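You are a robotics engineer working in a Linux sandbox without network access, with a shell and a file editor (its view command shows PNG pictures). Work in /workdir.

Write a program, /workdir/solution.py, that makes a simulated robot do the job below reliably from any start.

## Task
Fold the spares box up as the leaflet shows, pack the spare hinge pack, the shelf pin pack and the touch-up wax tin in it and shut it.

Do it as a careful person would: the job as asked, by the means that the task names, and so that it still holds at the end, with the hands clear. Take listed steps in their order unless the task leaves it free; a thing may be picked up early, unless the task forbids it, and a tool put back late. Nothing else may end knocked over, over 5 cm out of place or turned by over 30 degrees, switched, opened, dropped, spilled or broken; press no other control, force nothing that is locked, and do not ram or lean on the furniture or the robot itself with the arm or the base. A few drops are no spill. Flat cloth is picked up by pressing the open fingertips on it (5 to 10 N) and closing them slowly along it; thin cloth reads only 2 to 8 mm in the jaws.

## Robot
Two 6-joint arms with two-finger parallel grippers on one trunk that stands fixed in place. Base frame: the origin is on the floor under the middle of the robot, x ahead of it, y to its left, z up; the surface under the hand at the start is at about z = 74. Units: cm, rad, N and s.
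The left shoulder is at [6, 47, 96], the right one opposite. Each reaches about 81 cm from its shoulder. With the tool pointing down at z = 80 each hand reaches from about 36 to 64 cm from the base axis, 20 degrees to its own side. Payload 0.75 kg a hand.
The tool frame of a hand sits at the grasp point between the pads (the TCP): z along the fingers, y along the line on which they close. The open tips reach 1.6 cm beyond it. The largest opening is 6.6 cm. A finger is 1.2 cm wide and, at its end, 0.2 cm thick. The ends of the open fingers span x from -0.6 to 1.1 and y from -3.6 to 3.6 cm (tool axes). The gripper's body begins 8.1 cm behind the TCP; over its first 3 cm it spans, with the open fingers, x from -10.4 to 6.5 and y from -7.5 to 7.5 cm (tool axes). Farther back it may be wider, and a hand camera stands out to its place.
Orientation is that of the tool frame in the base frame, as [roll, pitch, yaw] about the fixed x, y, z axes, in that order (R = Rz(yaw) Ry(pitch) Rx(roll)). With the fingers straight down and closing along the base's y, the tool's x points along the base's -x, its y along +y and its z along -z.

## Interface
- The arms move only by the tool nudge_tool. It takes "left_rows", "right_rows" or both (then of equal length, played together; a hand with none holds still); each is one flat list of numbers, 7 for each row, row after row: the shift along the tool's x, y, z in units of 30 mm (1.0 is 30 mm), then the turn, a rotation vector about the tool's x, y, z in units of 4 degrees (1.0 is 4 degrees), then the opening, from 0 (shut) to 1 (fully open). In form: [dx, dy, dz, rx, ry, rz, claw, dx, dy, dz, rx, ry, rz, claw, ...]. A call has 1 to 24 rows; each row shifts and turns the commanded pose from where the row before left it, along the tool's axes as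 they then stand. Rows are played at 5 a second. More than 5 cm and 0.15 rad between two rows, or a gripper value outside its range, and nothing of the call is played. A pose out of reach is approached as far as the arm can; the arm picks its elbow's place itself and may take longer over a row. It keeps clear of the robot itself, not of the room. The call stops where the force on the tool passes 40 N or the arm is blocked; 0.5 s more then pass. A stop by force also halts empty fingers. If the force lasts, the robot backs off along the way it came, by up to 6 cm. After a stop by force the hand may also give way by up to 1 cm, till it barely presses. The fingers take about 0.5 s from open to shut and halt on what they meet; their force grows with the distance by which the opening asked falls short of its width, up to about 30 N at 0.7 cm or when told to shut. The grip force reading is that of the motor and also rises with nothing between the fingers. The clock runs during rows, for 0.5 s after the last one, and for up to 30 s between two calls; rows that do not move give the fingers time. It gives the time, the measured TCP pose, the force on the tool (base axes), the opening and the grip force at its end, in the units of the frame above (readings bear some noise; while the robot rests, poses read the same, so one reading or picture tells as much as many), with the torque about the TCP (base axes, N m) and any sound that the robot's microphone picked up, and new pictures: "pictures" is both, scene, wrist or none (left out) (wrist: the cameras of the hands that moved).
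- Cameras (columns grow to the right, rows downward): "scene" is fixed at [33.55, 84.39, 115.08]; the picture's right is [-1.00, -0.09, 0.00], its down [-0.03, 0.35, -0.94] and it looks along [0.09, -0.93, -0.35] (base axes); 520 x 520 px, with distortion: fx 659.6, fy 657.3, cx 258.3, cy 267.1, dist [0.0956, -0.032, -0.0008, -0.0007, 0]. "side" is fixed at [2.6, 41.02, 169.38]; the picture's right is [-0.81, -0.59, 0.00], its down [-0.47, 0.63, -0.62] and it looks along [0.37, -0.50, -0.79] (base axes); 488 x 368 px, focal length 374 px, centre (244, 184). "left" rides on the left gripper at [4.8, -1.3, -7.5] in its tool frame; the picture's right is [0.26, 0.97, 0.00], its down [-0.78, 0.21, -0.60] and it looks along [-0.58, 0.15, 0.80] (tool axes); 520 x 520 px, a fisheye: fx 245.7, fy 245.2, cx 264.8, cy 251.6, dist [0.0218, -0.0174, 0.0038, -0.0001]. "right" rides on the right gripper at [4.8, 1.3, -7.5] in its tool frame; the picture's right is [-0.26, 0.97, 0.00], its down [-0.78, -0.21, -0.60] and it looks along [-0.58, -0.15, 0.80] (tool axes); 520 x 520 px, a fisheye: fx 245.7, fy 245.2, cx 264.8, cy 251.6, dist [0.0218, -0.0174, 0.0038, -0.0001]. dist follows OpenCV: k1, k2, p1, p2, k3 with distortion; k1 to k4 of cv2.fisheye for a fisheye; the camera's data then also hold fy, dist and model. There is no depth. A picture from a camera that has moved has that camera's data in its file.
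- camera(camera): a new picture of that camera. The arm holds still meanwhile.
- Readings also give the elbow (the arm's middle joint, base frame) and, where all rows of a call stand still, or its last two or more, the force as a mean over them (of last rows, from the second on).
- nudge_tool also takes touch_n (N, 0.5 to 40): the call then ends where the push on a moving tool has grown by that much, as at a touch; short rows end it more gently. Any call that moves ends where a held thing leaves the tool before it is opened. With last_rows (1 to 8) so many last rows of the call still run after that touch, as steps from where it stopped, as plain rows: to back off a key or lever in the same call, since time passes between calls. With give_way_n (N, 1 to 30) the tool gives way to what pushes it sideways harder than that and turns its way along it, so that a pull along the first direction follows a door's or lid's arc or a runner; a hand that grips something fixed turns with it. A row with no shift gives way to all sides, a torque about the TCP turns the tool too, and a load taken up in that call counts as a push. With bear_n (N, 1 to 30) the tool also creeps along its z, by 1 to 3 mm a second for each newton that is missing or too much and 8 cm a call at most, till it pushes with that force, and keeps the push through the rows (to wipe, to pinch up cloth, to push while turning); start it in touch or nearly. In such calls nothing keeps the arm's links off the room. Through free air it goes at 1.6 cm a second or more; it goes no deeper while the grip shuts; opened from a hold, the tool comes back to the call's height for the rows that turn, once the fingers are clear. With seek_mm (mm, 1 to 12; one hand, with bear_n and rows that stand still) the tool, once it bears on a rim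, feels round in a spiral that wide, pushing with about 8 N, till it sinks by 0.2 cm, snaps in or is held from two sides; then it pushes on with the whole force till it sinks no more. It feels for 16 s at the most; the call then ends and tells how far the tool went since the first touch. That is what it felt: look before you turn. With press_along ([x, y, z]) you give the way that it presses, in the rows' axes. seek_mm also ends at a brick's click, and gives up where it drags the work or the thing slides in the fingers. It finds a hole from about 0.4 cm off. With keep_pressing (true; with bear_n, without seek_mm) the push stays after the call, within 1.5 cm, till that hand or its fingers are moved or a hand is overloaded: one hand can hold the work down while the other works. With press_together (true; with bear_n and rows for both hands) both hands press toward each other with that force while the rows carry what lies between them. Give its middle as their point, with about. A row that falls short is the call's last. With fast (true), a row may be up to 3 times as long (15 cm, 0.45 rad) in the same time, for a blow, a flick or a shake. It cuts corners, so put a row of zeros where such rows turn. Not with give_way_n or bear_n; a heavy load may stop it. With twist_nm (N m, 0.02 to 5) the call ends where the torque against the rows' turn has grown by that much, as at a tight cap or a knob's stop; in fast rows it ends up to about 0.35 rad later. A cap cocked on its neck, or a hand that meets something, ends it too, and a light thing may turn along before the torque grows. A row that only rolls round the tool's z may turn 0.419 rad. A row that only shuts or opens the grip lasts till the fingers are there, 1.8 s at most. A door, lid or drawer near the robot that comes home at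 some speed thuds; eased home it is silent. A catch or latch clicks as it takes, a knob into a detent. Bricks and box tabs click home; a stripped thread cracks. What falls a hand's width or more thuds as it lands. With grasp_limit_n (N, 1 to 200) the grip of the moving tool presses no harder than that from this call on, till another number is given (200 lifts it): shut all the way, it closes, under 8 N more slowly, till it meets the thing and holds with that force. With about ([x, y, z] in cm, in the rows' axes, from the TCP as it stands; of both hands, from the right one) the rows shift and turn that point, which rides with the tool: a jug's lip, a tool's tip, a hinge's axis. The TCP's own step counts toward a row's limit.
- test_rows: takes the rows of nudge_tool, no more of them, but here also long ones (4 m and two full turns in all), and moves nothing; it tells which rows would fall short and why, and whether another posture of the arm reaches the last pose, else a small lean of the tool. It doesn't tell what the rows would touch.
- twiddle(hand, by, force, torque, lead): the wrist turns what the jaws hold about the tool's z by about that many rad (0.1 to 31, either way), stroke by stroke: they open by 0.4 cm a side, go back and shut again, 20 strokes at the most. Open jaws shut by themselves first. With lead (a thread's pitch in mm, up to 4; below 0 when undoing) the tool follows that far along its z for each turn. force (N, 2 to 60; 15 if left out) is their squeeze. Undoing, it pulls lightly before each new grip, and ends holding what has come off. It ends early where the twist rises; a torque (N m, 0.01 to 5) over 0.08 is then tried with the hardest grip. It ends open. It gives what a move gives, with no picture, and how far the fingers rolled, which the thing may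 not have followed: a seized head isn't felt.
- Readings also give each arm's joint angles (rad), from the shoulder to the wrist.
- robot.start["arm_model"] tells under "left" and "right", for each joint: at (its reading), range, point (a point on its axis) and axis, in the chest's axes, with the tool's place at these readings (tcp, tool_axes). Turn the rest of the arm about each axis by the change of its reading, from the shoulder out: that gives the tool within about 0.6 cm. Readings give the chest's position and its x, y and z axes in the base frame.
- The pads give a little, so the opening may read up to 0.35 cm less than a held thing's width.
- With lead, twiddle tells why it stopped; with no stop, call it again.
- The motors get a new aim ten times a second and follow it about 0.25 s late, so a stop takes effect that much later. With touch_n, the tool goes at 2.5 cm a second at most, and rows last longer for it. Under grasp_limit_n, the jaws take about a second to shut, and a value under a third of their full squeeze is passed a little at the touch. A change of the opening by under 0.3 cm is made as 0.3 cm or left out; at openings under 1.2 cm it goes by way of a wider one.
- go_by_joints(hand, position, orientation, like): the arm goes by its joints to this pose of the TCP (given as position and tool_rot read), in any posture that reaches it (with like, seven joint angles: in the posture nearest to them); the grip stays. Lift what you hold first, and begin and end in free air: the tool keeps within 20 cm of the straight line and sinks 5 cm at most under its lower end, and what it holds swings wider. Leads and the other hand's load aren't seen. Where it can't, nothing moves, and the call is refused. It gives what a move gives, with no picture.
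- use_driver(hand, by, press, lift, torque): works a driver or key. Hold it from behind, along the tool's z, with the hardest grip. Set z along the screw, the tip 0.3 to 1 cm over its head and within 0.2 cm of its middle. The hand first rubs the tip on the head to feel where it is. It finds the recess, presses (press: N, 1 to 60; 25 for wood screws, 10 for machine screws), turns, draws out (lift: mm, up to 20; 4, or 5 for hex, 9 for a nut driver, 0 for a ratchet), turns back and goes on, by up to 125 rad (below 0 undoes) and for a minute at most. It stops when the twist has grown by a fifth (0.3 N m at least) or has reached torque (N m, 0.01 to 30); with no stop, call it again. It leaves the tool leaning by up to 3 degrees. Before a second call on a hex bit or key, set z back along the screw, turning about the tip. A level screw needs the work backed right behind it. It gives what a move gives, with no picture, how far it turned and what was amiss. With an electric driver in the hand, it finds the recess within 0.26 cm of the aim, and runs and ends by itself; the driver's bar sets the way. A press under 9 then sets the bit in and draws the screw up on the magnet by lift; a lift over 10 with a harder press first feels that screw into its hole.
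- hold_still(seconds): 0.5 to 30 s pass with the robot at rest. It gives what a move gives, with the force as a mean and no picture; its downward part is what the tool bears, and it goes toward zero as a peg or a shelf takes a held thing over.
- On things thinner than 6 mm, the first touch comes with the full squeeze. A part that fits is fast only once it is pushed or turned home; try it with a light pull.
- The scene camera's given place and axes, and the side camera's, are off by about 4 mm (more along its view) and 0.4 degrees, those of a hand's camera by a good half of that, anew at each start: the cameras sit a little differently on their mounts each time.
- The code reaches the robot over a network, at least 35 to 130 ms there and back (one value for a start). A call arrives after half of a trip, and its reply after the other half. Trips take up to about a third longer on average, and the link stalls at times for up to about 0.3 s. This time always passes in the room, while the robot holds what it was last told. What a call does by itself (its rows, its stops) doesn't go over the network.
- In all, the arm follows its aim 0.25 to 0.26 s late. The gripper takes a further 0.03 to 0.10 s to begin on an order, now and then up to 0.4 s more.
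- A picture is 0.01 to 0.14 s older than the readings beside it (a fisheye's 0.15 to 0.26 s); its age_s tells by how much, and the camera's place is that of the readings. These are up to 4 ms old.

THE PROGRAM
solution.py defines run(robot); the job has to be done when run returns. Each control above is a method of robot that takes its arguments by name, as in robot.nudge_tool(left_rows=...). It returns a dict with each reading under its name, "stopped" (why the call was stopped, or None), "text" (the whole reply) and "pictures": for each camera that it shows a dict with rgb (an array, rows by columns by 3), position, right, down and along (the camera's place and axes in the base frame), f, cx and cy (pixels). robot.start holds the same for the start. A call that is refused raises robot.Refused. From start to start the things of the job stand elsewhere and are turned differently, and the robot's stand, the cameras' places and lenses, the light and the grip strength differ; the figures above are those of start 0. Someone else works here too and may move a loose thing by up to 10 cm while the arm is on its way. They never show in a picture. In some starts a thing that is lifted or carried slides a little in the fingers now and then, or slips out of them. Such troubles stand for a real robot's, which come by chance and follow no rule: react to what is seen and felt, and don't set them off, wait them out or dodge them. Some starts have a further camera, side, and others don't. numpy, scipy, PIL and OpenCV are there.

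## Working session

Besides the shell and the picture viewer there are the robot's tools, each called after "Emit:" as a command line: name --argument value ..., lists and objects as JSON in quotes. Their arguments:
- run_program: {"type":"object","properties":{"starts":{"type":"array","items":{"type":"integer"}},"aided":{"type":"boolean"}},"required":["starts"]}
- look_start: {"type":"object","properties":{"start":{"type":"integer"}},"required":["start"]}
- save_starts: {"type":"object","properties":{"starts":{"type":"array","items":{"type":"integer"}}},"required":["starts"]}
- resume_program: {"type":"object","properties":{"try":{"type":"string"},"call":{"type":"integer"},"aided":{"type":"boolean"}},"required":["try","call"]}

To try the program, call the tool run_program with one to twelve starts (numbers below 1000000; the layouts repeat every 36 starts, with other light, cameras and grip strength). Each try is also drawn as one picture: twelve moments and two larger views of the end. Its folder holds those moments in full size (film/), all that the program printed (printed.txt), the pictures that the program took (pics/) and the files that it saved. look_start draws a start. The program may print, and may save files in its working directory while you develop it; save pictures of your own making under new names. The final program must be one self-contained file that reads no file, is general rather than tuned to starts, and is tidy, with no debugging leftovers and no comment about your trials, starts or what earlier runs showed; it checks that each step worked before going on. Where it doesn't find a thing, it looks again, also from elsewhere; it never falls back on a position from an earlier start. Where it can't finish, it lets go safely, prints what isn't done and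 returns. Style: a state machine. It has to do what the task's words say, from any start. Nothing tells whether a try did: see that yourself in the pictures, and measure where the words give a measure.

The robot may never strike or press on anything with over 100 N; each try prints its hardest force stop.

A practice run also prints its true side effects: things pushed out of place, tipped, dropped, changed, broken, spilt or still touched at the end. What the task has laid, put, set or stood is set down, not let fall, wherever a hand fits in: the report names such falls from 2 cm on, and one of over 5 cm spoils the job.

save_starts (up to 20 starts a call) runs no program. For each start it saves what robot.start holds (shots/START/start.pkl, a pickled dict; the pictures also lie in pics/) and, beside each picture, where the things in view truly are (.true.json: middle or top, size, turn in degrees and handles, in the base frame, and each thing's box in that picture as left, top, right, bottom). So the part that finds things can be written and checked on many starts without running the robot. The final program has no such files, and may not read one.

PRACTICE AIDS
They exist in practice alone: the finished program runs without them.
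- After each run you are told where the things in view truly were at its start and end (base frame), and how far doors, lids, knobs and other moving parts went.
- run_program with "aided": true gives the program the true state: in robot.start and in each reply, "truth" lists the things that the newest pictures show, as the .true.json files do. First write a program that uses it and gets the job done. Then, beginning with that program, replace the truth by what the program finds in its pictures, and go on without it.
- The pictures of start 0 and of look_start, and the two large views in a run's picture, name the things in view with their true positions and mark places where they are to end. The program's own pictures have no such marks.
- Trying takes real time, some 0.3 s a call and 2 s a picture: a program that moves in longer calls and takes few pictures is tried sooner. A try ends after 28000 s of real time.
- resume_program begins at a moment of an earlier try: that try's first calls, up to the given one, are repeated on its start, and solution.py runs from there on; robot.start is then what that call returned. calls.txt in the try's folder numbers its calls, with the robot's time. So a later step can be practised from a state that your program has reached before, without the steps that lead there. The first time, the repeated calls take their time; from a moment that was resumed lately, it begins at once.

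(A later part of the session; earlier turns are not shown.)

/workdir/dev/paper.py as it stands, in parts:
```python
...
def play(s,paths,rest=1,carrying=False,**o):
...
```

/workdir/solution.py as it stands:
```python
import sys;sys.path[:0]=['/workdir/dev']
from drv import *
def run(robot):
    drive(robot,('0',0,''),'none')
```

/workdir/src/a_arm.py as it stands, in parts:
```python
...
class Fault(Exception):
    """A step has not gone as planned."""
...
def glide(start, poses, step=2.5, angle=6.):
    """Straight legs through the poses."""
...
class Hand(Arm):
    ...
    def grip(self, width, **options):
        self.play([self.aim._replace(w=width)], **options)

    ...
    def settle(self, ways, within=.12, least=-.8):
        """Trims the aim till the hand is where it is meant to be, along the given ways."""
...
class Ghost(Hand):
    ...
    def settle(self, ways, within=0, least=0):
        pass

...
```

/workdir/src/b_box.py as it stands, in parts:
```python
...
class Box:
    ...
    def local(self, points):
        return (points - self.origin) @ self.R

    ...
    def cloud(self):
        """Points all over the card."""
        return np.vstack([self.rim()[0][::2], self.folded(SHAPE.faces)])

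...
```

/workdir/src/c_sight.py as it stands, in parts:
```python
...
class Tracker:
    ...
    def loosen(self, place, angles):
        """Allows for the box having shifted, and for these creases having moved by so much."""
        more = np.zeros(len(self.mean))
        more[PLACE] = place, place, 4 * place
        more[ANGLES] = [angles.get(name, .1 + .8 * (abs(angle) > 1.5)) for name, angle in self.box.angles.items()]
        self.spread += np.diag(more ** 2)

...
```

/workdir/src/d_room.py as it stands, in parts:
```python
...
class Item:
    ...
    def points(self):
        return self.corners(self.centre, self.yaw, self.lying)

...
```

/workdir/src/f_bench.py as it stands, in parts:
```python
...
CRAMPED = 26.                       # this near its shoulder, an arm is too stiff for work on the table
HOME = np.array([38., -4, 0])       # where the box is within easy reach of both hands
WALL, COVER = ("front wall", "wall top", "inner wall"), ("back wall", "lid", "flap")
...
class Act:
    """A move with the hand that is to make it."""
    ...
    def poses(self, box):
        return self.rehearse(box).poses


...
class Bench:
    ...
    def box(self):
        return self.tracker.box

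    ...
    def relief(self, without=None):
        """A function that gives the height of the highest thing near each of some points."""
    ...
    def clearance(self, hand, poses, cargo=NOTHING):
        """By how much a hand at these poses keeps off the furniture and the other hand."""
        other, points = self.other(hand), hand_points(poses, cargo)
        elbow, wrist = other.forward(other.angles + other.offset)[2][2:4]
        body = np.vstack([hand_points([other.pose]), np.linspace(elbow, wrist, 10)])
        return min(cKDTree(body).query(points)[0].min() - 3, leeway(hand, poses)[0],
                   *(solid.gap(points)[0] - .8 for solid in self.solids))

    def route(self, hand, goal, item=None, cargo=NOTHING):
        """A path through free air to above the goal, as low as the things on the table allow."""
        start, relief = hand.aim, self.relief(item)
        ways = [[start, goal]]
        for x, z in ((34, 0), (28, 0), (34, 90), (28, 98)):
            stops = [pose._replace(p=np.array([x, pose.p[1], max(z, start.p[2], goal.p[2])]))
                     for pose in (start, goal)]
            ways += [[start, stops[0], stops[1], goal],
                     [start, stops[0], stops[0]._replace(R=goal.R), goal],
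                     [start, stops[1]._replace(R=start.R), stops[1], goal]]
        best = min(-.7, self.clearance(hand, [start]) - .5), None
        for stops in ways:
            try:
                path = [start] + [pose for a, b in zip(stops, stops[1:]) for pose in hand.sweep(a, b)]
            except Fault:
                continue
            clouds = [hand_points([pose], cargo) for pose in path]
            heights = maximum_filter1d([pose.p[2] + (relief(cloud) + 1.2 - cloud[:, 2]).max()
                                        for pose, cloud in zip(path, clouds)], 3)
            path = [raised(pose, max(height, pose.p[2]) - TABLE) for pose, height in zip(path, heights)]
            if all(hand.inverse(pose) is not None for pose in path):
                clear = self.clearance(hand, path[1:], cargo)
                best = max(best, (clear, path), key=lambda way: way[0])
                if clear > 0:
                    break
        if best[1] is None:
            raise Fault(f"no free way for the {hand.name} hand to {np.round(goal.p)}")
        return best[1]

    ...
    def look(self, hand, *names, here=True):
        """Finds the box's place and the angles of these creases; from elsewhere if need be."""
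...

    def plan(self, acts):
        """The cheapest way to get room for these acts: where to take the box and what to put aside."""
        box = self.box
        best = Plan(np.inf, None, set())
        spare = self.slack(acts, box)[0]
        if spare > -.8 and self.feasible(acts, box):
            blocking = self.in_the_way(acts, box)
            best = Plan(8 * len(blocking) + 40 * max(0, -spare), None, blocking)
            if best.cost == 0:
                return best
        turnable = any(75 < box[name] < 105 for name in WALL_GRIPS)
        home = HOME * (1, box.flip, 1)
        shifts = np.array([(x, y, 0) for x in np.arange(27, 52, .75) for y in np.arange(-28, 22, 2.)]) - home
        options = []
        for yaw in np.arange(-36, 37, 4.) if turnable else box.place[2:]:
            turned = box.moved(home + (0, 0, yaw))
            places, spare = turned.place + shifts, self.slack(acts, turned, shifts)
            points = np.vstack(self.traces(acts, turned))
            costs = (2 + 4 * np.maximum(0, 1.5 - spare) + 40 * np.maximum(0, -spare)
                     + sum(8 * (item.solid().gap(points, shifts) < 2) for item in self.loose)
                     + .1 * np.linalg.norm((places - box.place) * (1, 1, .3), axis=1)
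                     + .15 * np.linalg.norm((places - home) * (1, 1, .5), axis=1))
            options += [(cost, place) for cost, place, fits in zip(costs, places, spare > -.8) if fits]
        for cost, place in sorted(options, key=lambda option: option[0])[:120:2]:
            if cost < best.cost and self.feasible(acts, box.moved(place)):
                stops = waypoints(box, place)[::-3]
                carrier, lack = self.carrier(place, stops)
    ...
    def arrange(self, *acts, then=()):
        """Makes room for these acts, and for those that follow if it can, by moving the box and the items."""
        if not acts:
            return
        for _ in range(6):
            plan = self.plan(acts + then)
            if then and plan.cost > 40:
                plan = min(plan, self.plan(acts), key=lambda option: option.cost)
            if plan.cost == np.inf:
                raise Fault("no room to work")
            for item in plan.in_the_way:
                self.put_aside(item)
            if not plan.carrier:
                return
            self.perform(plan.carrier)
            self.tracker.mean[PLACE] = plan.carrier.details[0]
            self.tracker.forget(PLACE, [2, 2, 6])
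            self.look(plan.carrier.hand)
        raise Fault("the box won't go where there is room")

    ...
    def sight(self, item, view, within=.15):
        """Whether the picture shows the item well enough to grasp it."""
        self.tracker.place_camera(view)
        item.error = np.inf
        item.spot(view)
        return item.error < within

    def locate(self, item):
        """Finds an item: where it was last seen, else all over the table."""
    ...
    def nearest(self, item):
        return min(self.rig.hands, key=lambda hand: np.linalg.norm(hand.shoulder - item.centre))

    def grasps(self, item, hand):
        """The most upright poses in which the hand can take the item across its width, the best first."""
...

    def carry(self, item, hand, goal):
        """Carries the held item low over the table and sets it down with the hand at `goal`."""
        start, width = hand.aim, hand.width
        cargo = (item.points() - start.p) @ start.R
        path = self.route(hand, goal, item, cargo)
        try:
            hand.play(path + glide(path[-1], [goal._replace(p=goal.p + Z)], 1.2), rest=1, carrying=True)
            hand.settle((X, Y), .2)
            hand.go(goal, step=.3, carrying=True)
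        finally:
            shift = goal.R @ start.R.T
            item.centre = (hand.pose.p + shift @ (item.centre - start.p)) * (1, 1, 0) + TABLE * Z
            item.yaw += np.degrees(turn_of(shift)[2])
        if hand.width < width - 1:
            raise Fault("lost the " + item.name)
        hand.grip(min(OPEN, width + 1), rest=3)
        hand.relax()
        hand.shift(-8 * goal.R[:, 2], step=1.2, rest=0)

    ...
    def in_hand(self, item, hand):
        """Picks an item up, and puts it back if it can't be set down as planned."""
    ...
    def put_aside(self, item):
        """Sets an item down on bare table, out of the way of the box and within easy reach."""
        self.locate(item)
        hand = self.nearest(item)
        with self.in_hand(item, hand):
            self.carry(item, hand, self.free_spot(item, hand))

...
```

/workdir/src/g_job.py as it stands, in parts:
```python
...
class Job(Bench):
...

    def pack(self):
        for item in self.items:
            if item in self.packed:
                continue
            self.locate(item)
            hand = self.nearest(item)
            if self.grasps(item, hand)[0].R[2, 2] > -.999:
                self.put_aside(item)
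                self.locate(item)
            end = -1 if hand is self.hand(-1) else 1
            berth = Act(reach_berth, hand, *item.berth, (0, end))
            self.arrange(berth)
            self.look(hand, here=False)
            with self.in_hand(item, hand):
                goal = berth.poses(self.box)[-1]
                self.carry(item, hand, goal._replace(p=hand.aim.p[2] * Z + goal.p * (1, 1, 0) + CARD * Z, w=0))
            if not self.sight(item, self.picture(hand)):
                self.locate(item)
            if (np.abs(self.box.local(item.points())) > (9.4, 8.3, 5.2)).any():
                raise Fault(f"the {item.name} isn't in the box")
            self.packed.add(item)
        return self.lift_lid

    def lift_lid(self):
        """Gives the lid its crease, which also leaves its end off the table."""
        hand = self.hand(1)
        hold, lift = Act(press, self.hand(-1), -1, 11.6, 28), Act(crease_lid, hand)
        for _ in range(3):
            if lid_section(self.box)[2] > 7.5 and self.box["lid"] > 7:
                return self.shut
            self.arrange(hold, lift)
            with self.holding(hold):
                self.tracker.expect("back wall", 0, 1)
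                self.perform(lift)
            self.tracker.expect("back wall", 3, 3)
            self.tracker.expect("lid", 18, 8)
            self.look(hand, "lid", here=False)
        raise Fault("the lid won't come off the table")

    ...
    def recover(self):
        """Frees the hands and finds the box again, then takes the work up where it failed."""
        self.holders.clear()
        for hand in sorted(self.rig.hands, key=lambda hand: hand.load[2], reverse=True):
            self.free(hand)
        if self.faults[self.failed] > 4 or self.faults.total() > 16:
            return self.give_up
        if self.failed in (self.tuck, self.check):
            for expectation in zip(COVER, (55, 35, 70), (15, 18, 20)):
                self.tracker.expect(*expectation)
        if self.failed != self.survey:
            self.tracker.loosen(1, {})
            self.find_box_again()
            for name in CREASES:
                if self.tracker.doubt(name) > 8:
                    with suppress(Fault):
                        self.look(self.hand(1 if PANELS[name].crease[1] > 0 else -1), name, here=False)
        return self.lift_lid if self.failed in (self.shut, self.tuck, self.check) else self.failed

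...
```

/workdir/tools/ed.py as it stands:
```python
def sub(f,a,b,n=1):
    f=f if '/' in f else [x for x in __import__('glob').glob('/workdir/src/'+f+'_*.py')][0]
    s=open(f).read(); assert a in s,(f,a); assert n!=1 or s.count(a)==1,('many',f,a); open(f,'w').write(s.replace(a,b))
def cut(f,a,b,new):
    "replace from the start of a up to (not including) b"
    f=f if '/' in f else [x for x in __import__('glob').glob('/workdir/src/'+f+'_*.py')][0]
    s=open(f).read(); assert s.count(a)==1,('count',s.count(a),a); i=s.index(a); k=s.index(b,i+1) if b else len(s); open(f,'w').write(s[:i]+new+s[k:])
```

```bash
cd /workdir && PYTHONPATH=tools python3 - <<'E'
from ed import *
sub('f','''        start, relief = hand.aim, self.relief(item)
''','''        start, relief, headroom = hand.aim, self.relief(item), 1.2 + SLIDE * bool(item)
''')
sub('f','self.clearance(hand, [start]) - .5), None','self.clearance(hand, [start], cargo) - .5), None')
sub('f','(relief(cloud) + 1.2 - cloud[:, 2])','(relief(cloud) + headroom - cloud[:, 2])')
sub('f','''HOME = np''','''SLIDE = 2.2                         # how far an item may slide down in the fingers and still be held
HOME = np''')
cut('f','    def carry(self, item, hand, goal):','        finally:','''    def carry(self, item, hand, goal):
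        """Carries the held item low over the table and sets it down with the hand at `goal`.

        The grip is eased for the last of the way, so that an item that has slid down can slide back.
        """
        start, width = hand.aim, hand.width
        cargo = (item.points() - start.p) @ start.R
        path = self.route(hand, goal, item, cargo)
        try:
            hand.play(path + glide(path[-1], [goal._replace(p=goal.p + SLIDE * Z)], 1.2), carrying=True)
            hand.settle((X, Y), .2)
            hand.grip(0, rest=3, grasp_limit_n=5)
            hand.go(goal, step=.3, carrying=True)
''')
sub('f','''    def plan(self, acts):
        """The cheapest way to get room for these acts: where to take the box and what to put aside."""''','''    def plan(self, acts, bother=2):
        """The cheapest way to get room for these acts: where to take the box and what to put aside."""''')
sub('f','costs = (2 + 4 *','costs = (bother + 4 *')
sub('f','''        for _ in range(6):
            plan = self.plan(acts + then)
            if then and plan.cost > 40:
                plan = min(plan, self.plan(acts), key=lambda option: option.cost)''','''        for bother in (2, 2, 8, 20, 40, 60):
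            plan = self.plan(acts + then, bother)
            if then and plan.cost > 40:
                plan = min(plan, self.plan(acts, bother), key=lambda option: option.cost)''')
cut('g','    def pack(self):','    def lift_lid(self):','''    def stow(self, item):
        """Sets an item down in its berth, and gives the hand that did."""
        self.locate(item)
        hand = self.nearest(item)
        if self.grasps(item, hand)[0].R[2, 2] > -.999:
            self.put_aside(item)
            self.locate(item)
        berth = Act(reach_berth, hand, *item.berth, (0, -1 if hand is self.hand(-1) else 1))
        self.arrange(berth)
        self.look(hand, here=False)
        with self.in_hand(item, hand):
            goal = berth.poses(self.box)[-1]
            self.carry(item, hand, goal._replace(p=hand.aim.p[2] * Z + goal.p * (1, 1, 0) + CARD * Z, w=0))
        return hand

    def in_box(self, item, hand):
        """Whether the hand's newest picture, or else a closer look, shows the item in the box."""
        if not self.sight(item, self.views[hand], .3):
            self.locate(item)
        return (np.abs(self.box.local(item.points())) < (9.7, 8.6, 5.2)).all()

    def pack(self):
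        for item in self.items:
            if item not in self.packed:
                hand = self.stow(item)
                self.tracker.loosen(1, {})
                self.look(hand, here=False)
                due = self.packed | {item}
                self.packed = {thing for thing in due if self.in_box(thing, hand)}
                if missing := due - self.packed:
                    raise Fault(f"the {missing.pop().name} isn't in the box")
        return self.lift_lid

''')
sub('g','self.faults[self.failed] > 4 or self.faults.total() > 16','self.faults[self.failed] > 5 or self.faults.total() > 20')
E
grep -n "def look" -A18 src/f_bench.py | head -5; grep -n "def see" -A45 src/c_sight.py; grep -n "def place_camera" -A8 src/c_sight.py; ls runs/092_start49/*.pkl | tr '\n' ' '
```

```text
196:    def look(self, hand, *names, here=True):
197-        """Finds the box's place and the angles of these creases; from elsewhere if need be."""
198-        if here and self.tracker.see(self.picture(hand)) and self.knows(names):
199-            return
200-        box = self.box
90:    def sees(self, pixels):
91-        return self.read(self.blind, pixels, 1, 0) == 0
92-
93-
94-Edges = namedtuple("Edges", "panel cut faint points pixels normals pull")
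95-
96-
97-def visible_edges(view, box, among=slice(None)):
98-    """The edge points of the box at which this view should show card giving way to brown."""
99-    points, outs, normals = (part[among] for part in box.rim())
100-    panel, cut = SHAPE.panel[among], SHAPE.cut[among]
101-    distance = np.linalg.norm(view.eye - points, axis=1, keepdims=True)
102-    toward = (view.eye - points) / distance
103-    facing = (normals * toward).sum(1, keepdims=True)
104-    across = np.cross(np.cross(outs, normals), toward)
105-    across /= np.linalg.norm(across, axis=1, keepdims=True)
106-    across *= np.sign((across * outs).sum(1, keepdims=True))
107-    face = np.sign(facing) * normals
108-    points = points + CARD / 2 * np.where(cut[:, None], face, across)
109-    band = -CARD * (face * across).sum(1) * view.focus[0] / distance[:, 0]     # its width in pixels
110-    own = np.arange(len(NAMES))[:, None] == panel
111-    inside = np.where(own, -np.inf, box.hits(view.eye, points - .2 * across)).max(0)
112-    behind = np.where(own, -np.inf, box.hits(view.eye, points + .25 * across))
113-    beyond, backdrop = behind.max(0), box.turns[behind.argmax(0), 2, 2]
114-    brink = (facing[:, 0] < 0) & (face[:, 2] > .5) & (np.abs(backdrop) < .4)    # a lit top before a dim wall
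115-    faint = ~cut & (np.isfinite(beyond) | (points[:, 2] < TABLE + .6))          # these may be lost in shadow
116-    pixels = view.project(points)
117-    keep = (view.sees(pixels) & (inside < .2) & (beyond < .4 - .2 * ~brink) & (np.abs(facing[:, 0]) > .12)
118-            & (np.isinf(beyond) | cut & (band > 1.3) | brink))
119-    points, pixels, across = points[keep], pixels[keep], across[keep]
120-    slopes = np.stack([view.project(points + .01 * way) - pixels for way in (X, Y, Z)], 2) * 100
121-    along = np.einsum("nij,nj->ni", slopes, np.cross(outs, normals)[keep])
122-    ways = along[:, ::-1] * (1, -1) / np.linalg.norm(along, axis=1, keepdims=True)
123-    pull = np.einsum("ni,nij->nj", ways, slopes)
124-    sign = np.sign((pull * across).sum(1, keepdims=True))
125-    return Edges(panel[keep], cut[keep], faint[keep], points, pixels, ways * sign, pull * sign)
126-
127-
128-def match_edges(view, edges, reach):
129-    """How far out (pixels) the picture has each edge, and how clearly (0 to 1)."""
130-    steps = np.arange(-reach - 2, reach + 2.1, .5)
131-    pixels = edges.pixels[:, None] + steps[:, None] * edges.normals[:, None]
132-    values = view.read(view.card, pixels)
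133-    inner, outer = np.maximum(values[:, :-6], values[:, 1:-5]), values[:, 5:-1]
134-    steps = steps[3:-3]
135-    clear = np.clip((inner - outer) / np.maximum(inner, .3) * 1.7, 0, 1) * (inner > .12)
--
340:    def see(self, view, reach=0):
341-        """Takes in a picture; with a reach (cm), the box is looked for that far off if need be."""
342-        self.mean[JITTER] = 0
343-        self.forget(JITTER, [.06] * 3 + [.002] * 3)
344-        fit = self.fit(view, self.mean.copy(), (14, 9, 6, 4))
345-        if fit.quality < .7 and reach:
346-            loose = copy.copy(self)
347-            loose.spread = self.spread.copy()
348-            loose.forget(PLACE, [9, 9, 30])
349-            found = self.search(view, reach, 44)
350-            near, far = (tracker.fit(view, found.copy(), (20, 14, 9, 6, 4)) for tracker in (self, loose))
351-            far = far._replace(quality=(far.quality - .04) * (far.support > 50))
352-            fit = max(fit, near, far, key=lambda f: f.quality)
353-        self.quality = fit.quality
354-        if fit.quality > .55:
355-            self.adopt_fit(view, fit)
356-        return fit.quality > .55
357-
358-    def worth(self, view, names):
359-        """How much a picture from an imagined view would tell of the box's place and these creases."""
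360-        box = self.stage(view, self.mean)
361-        edges = visible_edges(view, box)
362-        wanted = [*range(PLACE.start, PLACE.stop), *(ANGLES.start + CREASES.index(n) for n in names)]
363-        slopes = self.slopes(view, box, edges)[edges.cut][:, wanted] * ([.1, .1, .5] + [1.5] * len(names))
364-        doubts = np.diag(np.linalg.inv(.05 * slopes.T @ slopes + .02 * np.eye(len(wanted))))
365-        return -np.log(doubts + .1).sum() + np.log(1 + edges.cut.sum())
229:    def place_camera(self, view):
230-        """Puts the camera of any picture where the present state has it."""
231-        view.locate(*(self.mean[part] for part in self.hand(view.arm)))
232-
233-    def slopes(self, view, box, edges):
234-        """How many pixels each edge point moves out for each unit of the state."""
235-        def about(pivots, hinges):
236-            return np.einsum("nj,nkj->nk", edges.pull, np.cross(hinges, edges.points[:, None] - pivots))
237-
runs/092_start49/log.pkl runs/092_start49/snap_0079_sides.pkl runs/092_start49/snap_0227_crease_inner_wall.pkl runs/092_start49/snap_0257_ears.pkl runs/092_start49/snap_0396_front_wall.pkl runs/092_start49/snap_0474_back_wall.pkl runs/092_start49/snap_0529_lid_flaps.pkl runs/092_start49/snap_0716_pack.pkl runs/092_start49/snap_0805_lift_lid.pkl runs/092_start49/snap_0834_shut.pkl runs/092_start49/snap_0855_tuck.pkl runs/092_start49/snap_0885_check.pkl 
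```

```bash
cd /workdir && ls && wc -l src/* && cat build.sh go.sh
```

```text
build.sh
dev
go.sh
good_085.py
old
pics
runs
shots
solution.py
src
start0
tools
v
   373 src/a_arm.py
   174 src/b_box.py
   365 src/c_sight.py
   181 src/d_room.py
   357 src/e_moves.py
   515 src/f_bench.py
   473 src/g_job.py
  2438 total
#!/bin/bash
cd /workdir; cat src/[a-g]_*.py > ${1:-solution.py}
#!/bin/bash
# go.sh RUN CALL UNTIL [state to begin with]
cat > /workdir/solution.py <<F
import sys;sys.path[:0]=['/workdir/dev']
from drv import *
def run(robot):
    drive(robot,('$1',${2:-0},'$4'),'$3')
F
```

```bash
cd /workdir && cat src/g_job.py
```

```text
# ---------------------------------------------------------------------------------- the job

SIDES = ["far side", "near side"]
EARS = ["far front ear", "near front ear", "far back ear", "near back ear"]
WINGS = ["far wing", "near wing"]


def reach_berth(box, hand, u, v, camera):
    """Where the hand sets an item down in the box."""
    hand.go(box.hand(u, v, 9, camera, 0, 6), box.hand(u, v, .9, camera, 0, 6))


class Job(Bench):
    """The state machine. Each state checks its own work and gives the next state."""

    def __init__(self, robot):
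        super().__init__(robot)
        self.state, self.failed, self.faults = self.survey, None, Counter()

    @property
    def order(self):
        return [self.survey, self.sides, self.crease_inner_wall, self.ears, self.front_wall, self.back_wall,
                self.lid_flaps, self.pack, self.lift_lid, self.shut, self.tuck, self.check]

    # ------------------------------------------------------------------ taking stock

    def find_blank(self, view):
        """Looks for the flat blank anywhere before the robot, either way round."""
        trials = []
        for flip in (1, -1):
            trial = copy.copy(self.tracker)
            trial.flip, trial.mean, trial.spread = flip, self.tracker.mean.copy(), self.tracker.spread.copy()
            trial.mean[PLACE] = 40, -5 * flip, 0
            trial.forget(PLACE, [9, 9, 30])
            trial.forget(JITTER, [.06] * 3 + [.002] * 3)
            trial.mean = trial.search(view, 26, 48)
            trials.append((trial.fit(view, trial.mean.copy(), (25, 20, 14, 9, 6, 4)), flip))
        fit, flip = max(trials, key=lambda trial: trial[0].quality)
        if fit.quality > .65:
            self.tracker.flip = flip
            self.tracker.adopt_fit(view, fit)
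        return fit.quality > .65

    def map_room(self, views):
        """Finds the table, the leaflet and the items in the pictures from high up."""
        for view in views:
            self.tracker.place_camera(view)
        box = self.box
        self.edge = find_table_edge(views, box)
        grid = np.array([(x, y, TABLE) for x in range(15, 70) for y in range(-70, 71)])
        self.bare = cKDTree(grid[table_evidence(views, box, grid) < 0])
        self.solids = [PLATFORM, find_leaflet([views[1], views[6]], box)]
        if self.solids[1] is None:
            raise Fault("can't find the leaflet")
        for item in self.items:
            item.error = np.inf
            for view in views:
                item.spot(view)

    def calibrate(self, end):
        """Learns a hand's errors from pictures of the blank in several postures, and from a touch."""
        hand, box, options = self.hand(end), self.box, []
        self.park(self.other(hand))
        for distance in (19, 28, 37):
            if len(options) < 12:
                options += [pose for v in (6 + 14 * end, 6 + 2 * end)
                            for pose, _ in self.vantages(hand, box.at(0, v), distance, (0, 40))]
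        joints, chosen = np.array([hand.solve(pose) for pose in options]), [0]
        while len(chosen) < 5:
            chosen.append(np.linalg.norm(joints[:, None] - joints[chosen], axis=2).min(1).argmax())
        for view in self.tour(hand, [options[k] for k in sorted(chosen, key=lambda k: joints[k, 5])], 5):
            self.tracker.see(view, 13)
        above, height = self.touch_spot(hand, (0, end))
        self.travel(hand, above)
        hand.go(raised(above, height + 1.1), rest=0)
        hand.go(raised(above, height - .8), step=.3, rest=2)
        self.tracker.touch(hand, TABLE + height)
        hand.go(above, rest=0)

    def touch_spot(self, hand, camera):
        """A pose over flat card or bare table near the hand's place of work, and the height under it."""
        box, usual = self.box, np.array([38, 10.5 * np.sign(hand.shoulder[1]), TABLE])
        ring = np.array([(r * cos(a), r * sin(a), 0) for r in (1, 2.5) for a in range(0, 360, 45)])
        options = []
        for spot in usual + np.array([(x, y, 0) for x in range(-10, 9, 2) for y in range(-16, 17, 2)]):
            card = SHAPE.label(box.local(spot + ring)) >= 0
            pose = box.hand(*box.local(spot)[:2], 6, camera)
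            if ((card.all() or not card.any()) and self.edge.gap(spot + ring)[0] > 1
                    and all(item.solid().gap(spot + ring)[0] > 5 for item in self.loose)
                    and np.linalg.norm((spot - hand.shoulder)[:2]) < 54
                    and self.clearance(hand, [pose, raised(pose, 0)]) > 1):
                options.append((np.linalg.norm(spot - usual) - 8 * card[0], pose, CARD * card[0]))
        return min(options, key=lambda option: option[0])[1:]

    def survey(self):
        views, found = [], False
        for hand in self.rig.hands:
            hand.anchor()
        for hand in self.rig.hands:
            for view in self.sweep_table(hand):
                views.append(view)
                if found:
                    self.tracker.see(view, 13)
                else:
                    found = self.find_blank(view)
        if not found:
            raise Fault("can't find the blank")
        self.map_room(views)
        for end in (1, -1):
            self.calibrate(end)
        self.map_room(views)
        for item in self.items:
            if item.centre is None:
                self.locate(item)
        return self.sides

    # ------------------------------------------------------------------ folding

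    def prising(self, name, dip=2.4, top=52):
        end = 1 if PANELS[name].parent == "lid" else -1
        camera = (0, end) if name in SIDES + WINGS else (-1, 0)
        return Act(prise, self.hand(end), name, camera, 4 * (name in SIDES), dip, top)

    def strip(self, hand):
        """Lays down card that has come up with a fingertip, and pins it while that hand lifts."""
        end = 1 if hand is self.hand(-1) else -1
        u, v, _ = self.box.local(hand.aim.p)
        pin = Act(press, self.other(hand), end, v + end * (12 - abs(u) / 3), 30, 18, -.4 * u)
        hand.go(raised(hand.aim, .4), step=.8)
        self.holders.add(hand)
        self.tracker.loosen(1.5, {})
        with self.holding(pin):
            hand.shift(8 * Z, step=.6)
            self.holders.remove(hand)

    def prise_up(self, name, enough, *then):
        """Prises a panel up till it stays this high, then makes room for the acts that follow."""
        dips, dip = itertools.cycle((3.1, 2.4, 3.6, 1.9)), 2.4
        for attempt in range(9):
            before = self.box[name]
            if before > enough:
                self.arrange(*then)
                return
            top = 32 if before < 6 and name.startswith("far") else 52
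            act = self.prising(name, dip, top)
            if not attempt or self.slack([act], self.box)[0] < -.8:
                self.arrange(act, then=then)
            self.perform(act)
            self.tracker.expect(name, before + .3 * top, 10)
            if PANELS[name].parent == "lid":
                self.tracker.loosen(0, {"back wall": 4, "lid": 2})
            if not self.tracker.see(self.picture(act.hand), 13):
                self.strip(act.hand)
            if not self.knows([name]):
                self.look(act.hand, name, here=False)
            if self.box[name] < before + 4:
                dip = next(dips)
        raise Fault(f"the {name} won't come off the table")

    def fold_to(self, name, least, aim, top, act_for, jostled=()):
        """Overfolds a panel, further each time, till it comes to rest at `least` degrees or more."""
        for _ in range(4):
            act = act_for(top)
            self.perform(act)
            self.tracker.expect(name, aim - 4, 13)
            for other, angle, doubt in jostled:
                self.tracker.expect(other, angle, doubt)
            self.look(act.hand, name)
            if self.box[name] >= least:
                return
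            top = min(top + min((aim - self.box[name]) / 2, 10), 168)
        raise Fault(f"the {name} won't stay up")

    def side_acts(self, name, top=152):
        return Act(press, self.hand(1), 1, 4, 25), Act(fold_over, self.hand(-1), name, (0, 1), -4, 12, top, 20)

    def sides(self):
        while todo := [name for name in SIDES if self.box[name] < 82]:
            name = min(todo, key=lambda side: self.plan([self.prising(side), *self.side_acts(side)]).cost)
            hold, push = self.side_acts(name)
            self.prise_up(name, 23, hold, push)
            ears = [(ear, -30, 12) for ear in EARS if PANELS[ear].parent == name]
            with self.holding(hold):
                self.fold_to(name, 82, 92, 150, lambda top: self.side_acts(name, top)[1], ears)
        return self.crease_inner_wall

    def crease_inner_wall(self):
        """Gives the inner wall its first crease while there is still room for the hand."""
        self.prise_up("inner wall", 17)
        return self.ears

    def ears(self):
        for name in EARS:
            u, end = np.sign(PANELS[name].crease[:2]).astype(int)
            side, hand = PANELS[name].parent, self.hand(end)
            if self.tracker.doubt(name) > 4:
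                self.look(hand, name, here=False)
            if self.box[name] < 70:
                def sweep(top):
                    return Act(sweep_ear, hand, name, 21 if u > 0 else 12, top)

                hold = Act(clamp, self.other(hand), -end, u, *((6, 25) if end < 0 else (-1.5, 15)))
                self.arrange(hold, sweep(150))
                with self.holding(hold):
                    self.tracker.expect(side, 90, 2)
                    self.tracker.loosen(0, {ear: 6 for ear in EARS if PANELS[ear].parent == side})
                    self.look(hand, name, here=False)
                    self.fold_to(name, 70, 85, 150, sweep)
                self.tracker.loosen(.3, {side: 3})
        return self.front_wall

    def front_wall(self):
        hand = self.hand(-1)
        hold = Act(press, self.hand(1), 1, 3.5, 35)
        lift, crack, roll = (Act(move, hand) for move in (lift_front_wall, break_wall_top, roll_wall_over))

        def expect(angles, doubts):
            for expectation in zip(WALL, angles, doubts):
                self.tracker.expect(*expectation)

        def cracked():
            return self.box["wall top"] + self.box["inner wall"] > 60

        self.arrange(hold, lift, crack, roll)
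        with self.holding(hold):
            if self.box["front wall"] < 15:
                self.perform(lift)
                expect((37, 4, min(self.box["inner wall"], 38)), (8, 1, 6))
                self.look(hand, "front wall")
            if self.box["front wall"] < 75:
                if not cracked():
                    self.perform(crack)
                    expect((22, 56, 25), (6, 1, 12))
                    self.look(hand, "front wall", "inner wall")
                if not cracked():
                    raise Fault("the wall's top crease hasn't given")
                self.rig.clicks = 0
                if not .5 < self.perform(roll) < 1.7:
                    expect((55, 64, 40), (18, 5, 20))
                    raise Fault("the inner wall hasn't come down")
                expect((90, 80, 100), (4, 2, 2))
            for ear in EARS[:2]:
                self.tracker.expect(ear, 90, 1)
            for height, lean in ((3, 14), (2, 16), (3.5, 18), (1.2, 12), (2, -8)):
                if self.rig.clicks >= 2:
                    break
                self.perform(Act(lock_wall, hand, height, lean))
        self.look(hand, "front wall")
        if self.rig.clicks < 1 or abs(self.box["front wall"] - 90) > 8:
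            raise Fault("the tabs haven't gone into their slots")
        return self.back_wall

    def back_wall(self):
        """Stands the back wall up, with the flap for a handle."""
        hand = self.hand(1)
        hold, up = Act(press, self.hand(-1), -1, -2, 25), Act(raise_back_wall, hand)
        self.prise_up("flap", 10, hold, up)
        with self.holding(hold):
            self.perform(up)
            for expectation in (("back wall", 1, 3), ("lid", 2, 3), ("flap", 30, 10)):
                self.tracker.expect(*expectation)
            self.look(hand, "lid", "flap")
        return self.lid_flaps

    def lid_flaps(self):
        hand, hold = self.hand(1), Act(press, self.hand(-1), -1, 16.2, 30)
        for name, camera, lean, dwell, least, aim, first in (
                *((wing, (0, -1), 12, 15, 90, 96, 149) for wing in WINGS), ("flap", (-1, 0), 0, 0, 58, 68, 128)):
            def push(top):
                return Act(fold_over, hand, name, camera, 0, lean, top, dwell)

            if self.box[name] < least:
                self.prise_up(name, 23, hold, push(first))
                with self.holding(hold):
                    self.tracker.expect("back wall", 0, 1)
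                    self.tracker.expect("lid", 0, 1)
                    self.fold_to(name, least, aim, first, push)
                self.tracker.loosen(.2, {"back wall": 2, "lid": 2})
        return self.pack

    # ------------------------------------------------------------------ packing and shutting

    def stow(self, item):
        """Sets an item down in its berth, and gives the hand that did."""
        self.locate(item)
        hand = self.nearest(item)
        if self.grasps(item, hand)[0].R[2, 2] > -.999:
            self.put_aside(item)
            self.locate(item)
        berth = Act(reach_berth, hand, *item.berth, (0, -1 if hand is self.hand(-1) else 1))
        self.arrange(berth)
        self.look(hand, here=False)
        with self.in_hand(item, hand):
            goal = berth.poses(self.box)[-1]
            self.carry(item, hand, goal._replace(p=hand.aim.p[2] * Z + goal.p * (1, 1, 0) + CARD * Z, w=0))
        return hand

    def in_box(self, item, hand):
        """Whether the hand's newest picture, or else a closer look, shows the item in the box."""
        if not self.sight(item, self.views[hand], .3):
            self.locate(item)
        return (np.abs(self.box.local(item.points())) < (9.7, 8.6, 5.2)).all()

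    def pack(self):
        for item in self.items:
            if item not in self.packed:
                hand = self.stow(item)
                self.tracker.loosen(1, {})
                self.look(hand, here=False)
                due = self.packed | {item}
                self.packed = {thing for thing in due if self.in_box(thing, hand)}
                if missing := due - self.packed:
                    raise Fault(f"the {missing.pop().name} isn't in the box")
        return self.lift_lid

    def lift_lid(self):
        """Gives the lid its crease, which also leaves its end off the table."""
        hand = self.hand(1)
        hold, lift = Act(press, self.hand(-1), -1, 11.6, 28), Act(crease_lid, hand)
        for _ in range(3):
            if lid_section(self.box)[2] > 7.5 and self.box["lid"] > 7:
                return self.shut
            self.arrange(hold, lift)
            with self.holding(hold):
                self.tracker.expect("back wall", 0, 1)
                self.perform(lift)
            self.tracker.expect("back wall", 3, 3)
            self.tracker.expect("lid", 18, 8)
            self.look(hand, "lid", here=False)
        raise Fault("the lid won't come off the table")

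    def shut(self):
        """Brings the lid most of the way over, with the box held down by its front wall."""
        front, back = self.hand(-1), self.hand(1)
        braces = [Act(press, front, -1, -8.75, 42, 12, 0, 5.5)] * (lid_gap(self.box) > 55)
        over = Act(bring_lid_over, back, 45)
        self.arrange(*braces, over, Act(tuck_reach, front))
        for brace in braces:
            self.perform(brace)
            self.holders.add(front)
        self.perform(over)
        self.holders = {back}
        if braces:
            back.wait(15)
            front.bear(0 * Z)
            front.go(*(self.box.hand(0, v, z, (0, 1), 42) for v, z in ((-9.5, 7), (-15, 9))), step=1.)
        for name in EARS[2:]:
            self.tracker.expect(name, 90, 1)
        return self.tuck

    def tuck(self):
        """With the lid nearly down, pushes the flap inside the front wall and presses the lid home."""
        front, back = self.hand(-1), self.hand(1)
        held, asked = self.box, 45
        for attempt in range(3):
            back.play([astride_fold(held, gap) for gap in span(asked, 27, 2.5)], rest=3)
            self.look_at_lid(27, (self.box["flap"], 12), "flap")
            box, gap, flap = self.box, lid_gap(self.box), self.box["flap"]
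            if gap > 35:
                raise Fault("the lid hasn't come down")
            self.travel(front, raised(box.hand(0, -17, 0, (0, 1), 45), 11))
            front.go(on_flap(box, gap, flap - 22, 3.1), step=1.)
            front.load = box.way(0, 6 + 2 * attempt)
            front.play([on_flap(box, np.interp(angle, (flap, 108), (gap, gap - 2)), angle, 3.1)
                        for angle in span(flap - 22, 108, 7)], rest=2)
            gaps, asked = span(gap, 10, 1.6), 10 - max(0, gap - 27)
            self.rig.play({back: [astride_fold(held, g + asked - 10) for g in gaps],
                           front: [on_flap(box, min(g, gap - 2), 108, np.interp(g, (10, 17), (1.6, 3.1)))
                                   for g in gaps]}, rest=2)
            front.relax()
            front.shift(box.way(0, -7, 2.5), step=.8)
            if self.flap_is_in():
                break
        else:
            raise Fault("the flap won't go in")
        back.play([astride_fold(held, gap) for gap in span(asked, asked - 8, 2)])
        self.tracker.expect("lid", 92 - self.box["back wall"], 3)
        self.travel(front, Act(press_home, front).poses(self.box)[0])
        press_home(self.box, front)
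        back.shift(box.way(0, .8, 1), step=.5, rest=0)
        back.shift(9 * Z, step=1., rest=0)
        self.holders.clear()
        return self.check

    def look_at_lid(self, gap, flap, *names):
        """Measures the lid, which should be about `gap` degrees from shut on an upright back wall."""
        self.tracker.loosen(.6, {})
        for expectation in (("back wall", 89, 2), ("lid", 91 - gap, 6), ("flap", *flap)):
            self.tracker.expect(*expectation)
        self.look(self.hand(-1), "lid", *names, here=False)

    def flap_is_in(self):
        """Looks at the lid's height, then from right above for a flap before the front wall."""
        front = self.hand(-1)
        self.look_at_lid(10, (75, 28))
        self.tracker.expect("flap", 75, 28)
        self.travel(front, peering(self.box.at(0, -8, 27), self.box.at(0, -4, 5), self.box.way(0, 1)))
        self.look(front)
        edge = self.box.local(self.box.folded(np.array([[0, 34.65, CARD / 2]])))[0]
        if lid_gap(self.box) > 15 or self.tracker.doubt("flap") < UNSURE and edge[1] < -9.3:
            return False
        self.tracker.expect("flap", 90, 3)
        return True

    def check(self):
        """Makes sure that the lid stays level with the hands off it."""
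        front = self.hand(-1)
        for attempt in range(3):
            self.tracker.expect("back wall", 88, 2)
            self.tracker.expect("lid", 90, 10)
            self.tracker.loosen(.7, {})
            front.wait(10)
            self.look(front, "lid", here=False)
            if not 2 < lid_gap(self.box) < 12 or attempt == 2:
                break
            self.perform(Act(press_home, front, .4 * (attempt + 1)))
        if lid_gap(self.box) > 5:
            raise Fault("the lid hasn't stayed shut")
        for hand in self.rig.hands:
            self.park(hand)

    # ------------------------------------------------------------------ running

    def recover(self):
        """Frees the hands and finds the box again, then takes the work up where it failed."""
        self.holders.clear()
        for hand in sorted(self.rig.hands, key=lambda hand: hand.load[2], reverse=True):
            self.free(hand)
        if self.faults[self.failed] > 5 or self.faults.total() > 20:
            return self.give_up
        if self.failed in (self.tuck, self.check):
            for expectation in zip(COVER, (55, 35, 70), (15, 18, 20)):
                self.tracker.expect(*expectation)
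        if self.failed != self.survey:
            self.tracker.loosen(1, {})
            self.find_box_again()
            for name in CREASES:
                if self.tracker.doubt(name) > 8:
                    with suppress(Fault):
                        self.look(self.hand(1 if PANELS[name].crease[1] > 0 else -1), name, here=False)
        return self.lift_lid if self.failed in (self.shut, self.tuck, self.check) else self.failed

    def find_box_again(self):
        """Looks for the box where it was, else all over the table."""
        with suppress(Fault):
            return self.look(self.hand(1), here=False)
        if not any(self.tracker.see(view, 26) for hand in self.rig.hands for view in self.sweep_table(hand)):
            raise Fault("can't find the box")

    def give_up(self):
        names = [state.__name__.replace("_", " ") for state in self.order[self.order.index(self.failed):]]
        print("Not done:", ", ".join(names))
        for hand in self.rig.hands:
            with suppress(Fault):
                self.park(hand)

    def step(self):
        try:
            self.state = self.state()
        except (Fault, ValueError) as fault:
            print(f"{self.state.__name__}: {fault}")
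            if self.state != self.recover:
                self.failed = self.state
            self.faults[self.failed] += 1
            self.state = self.recover


def run(robot):
    job = Job(robot)
    while job.state:
        job.step()
```

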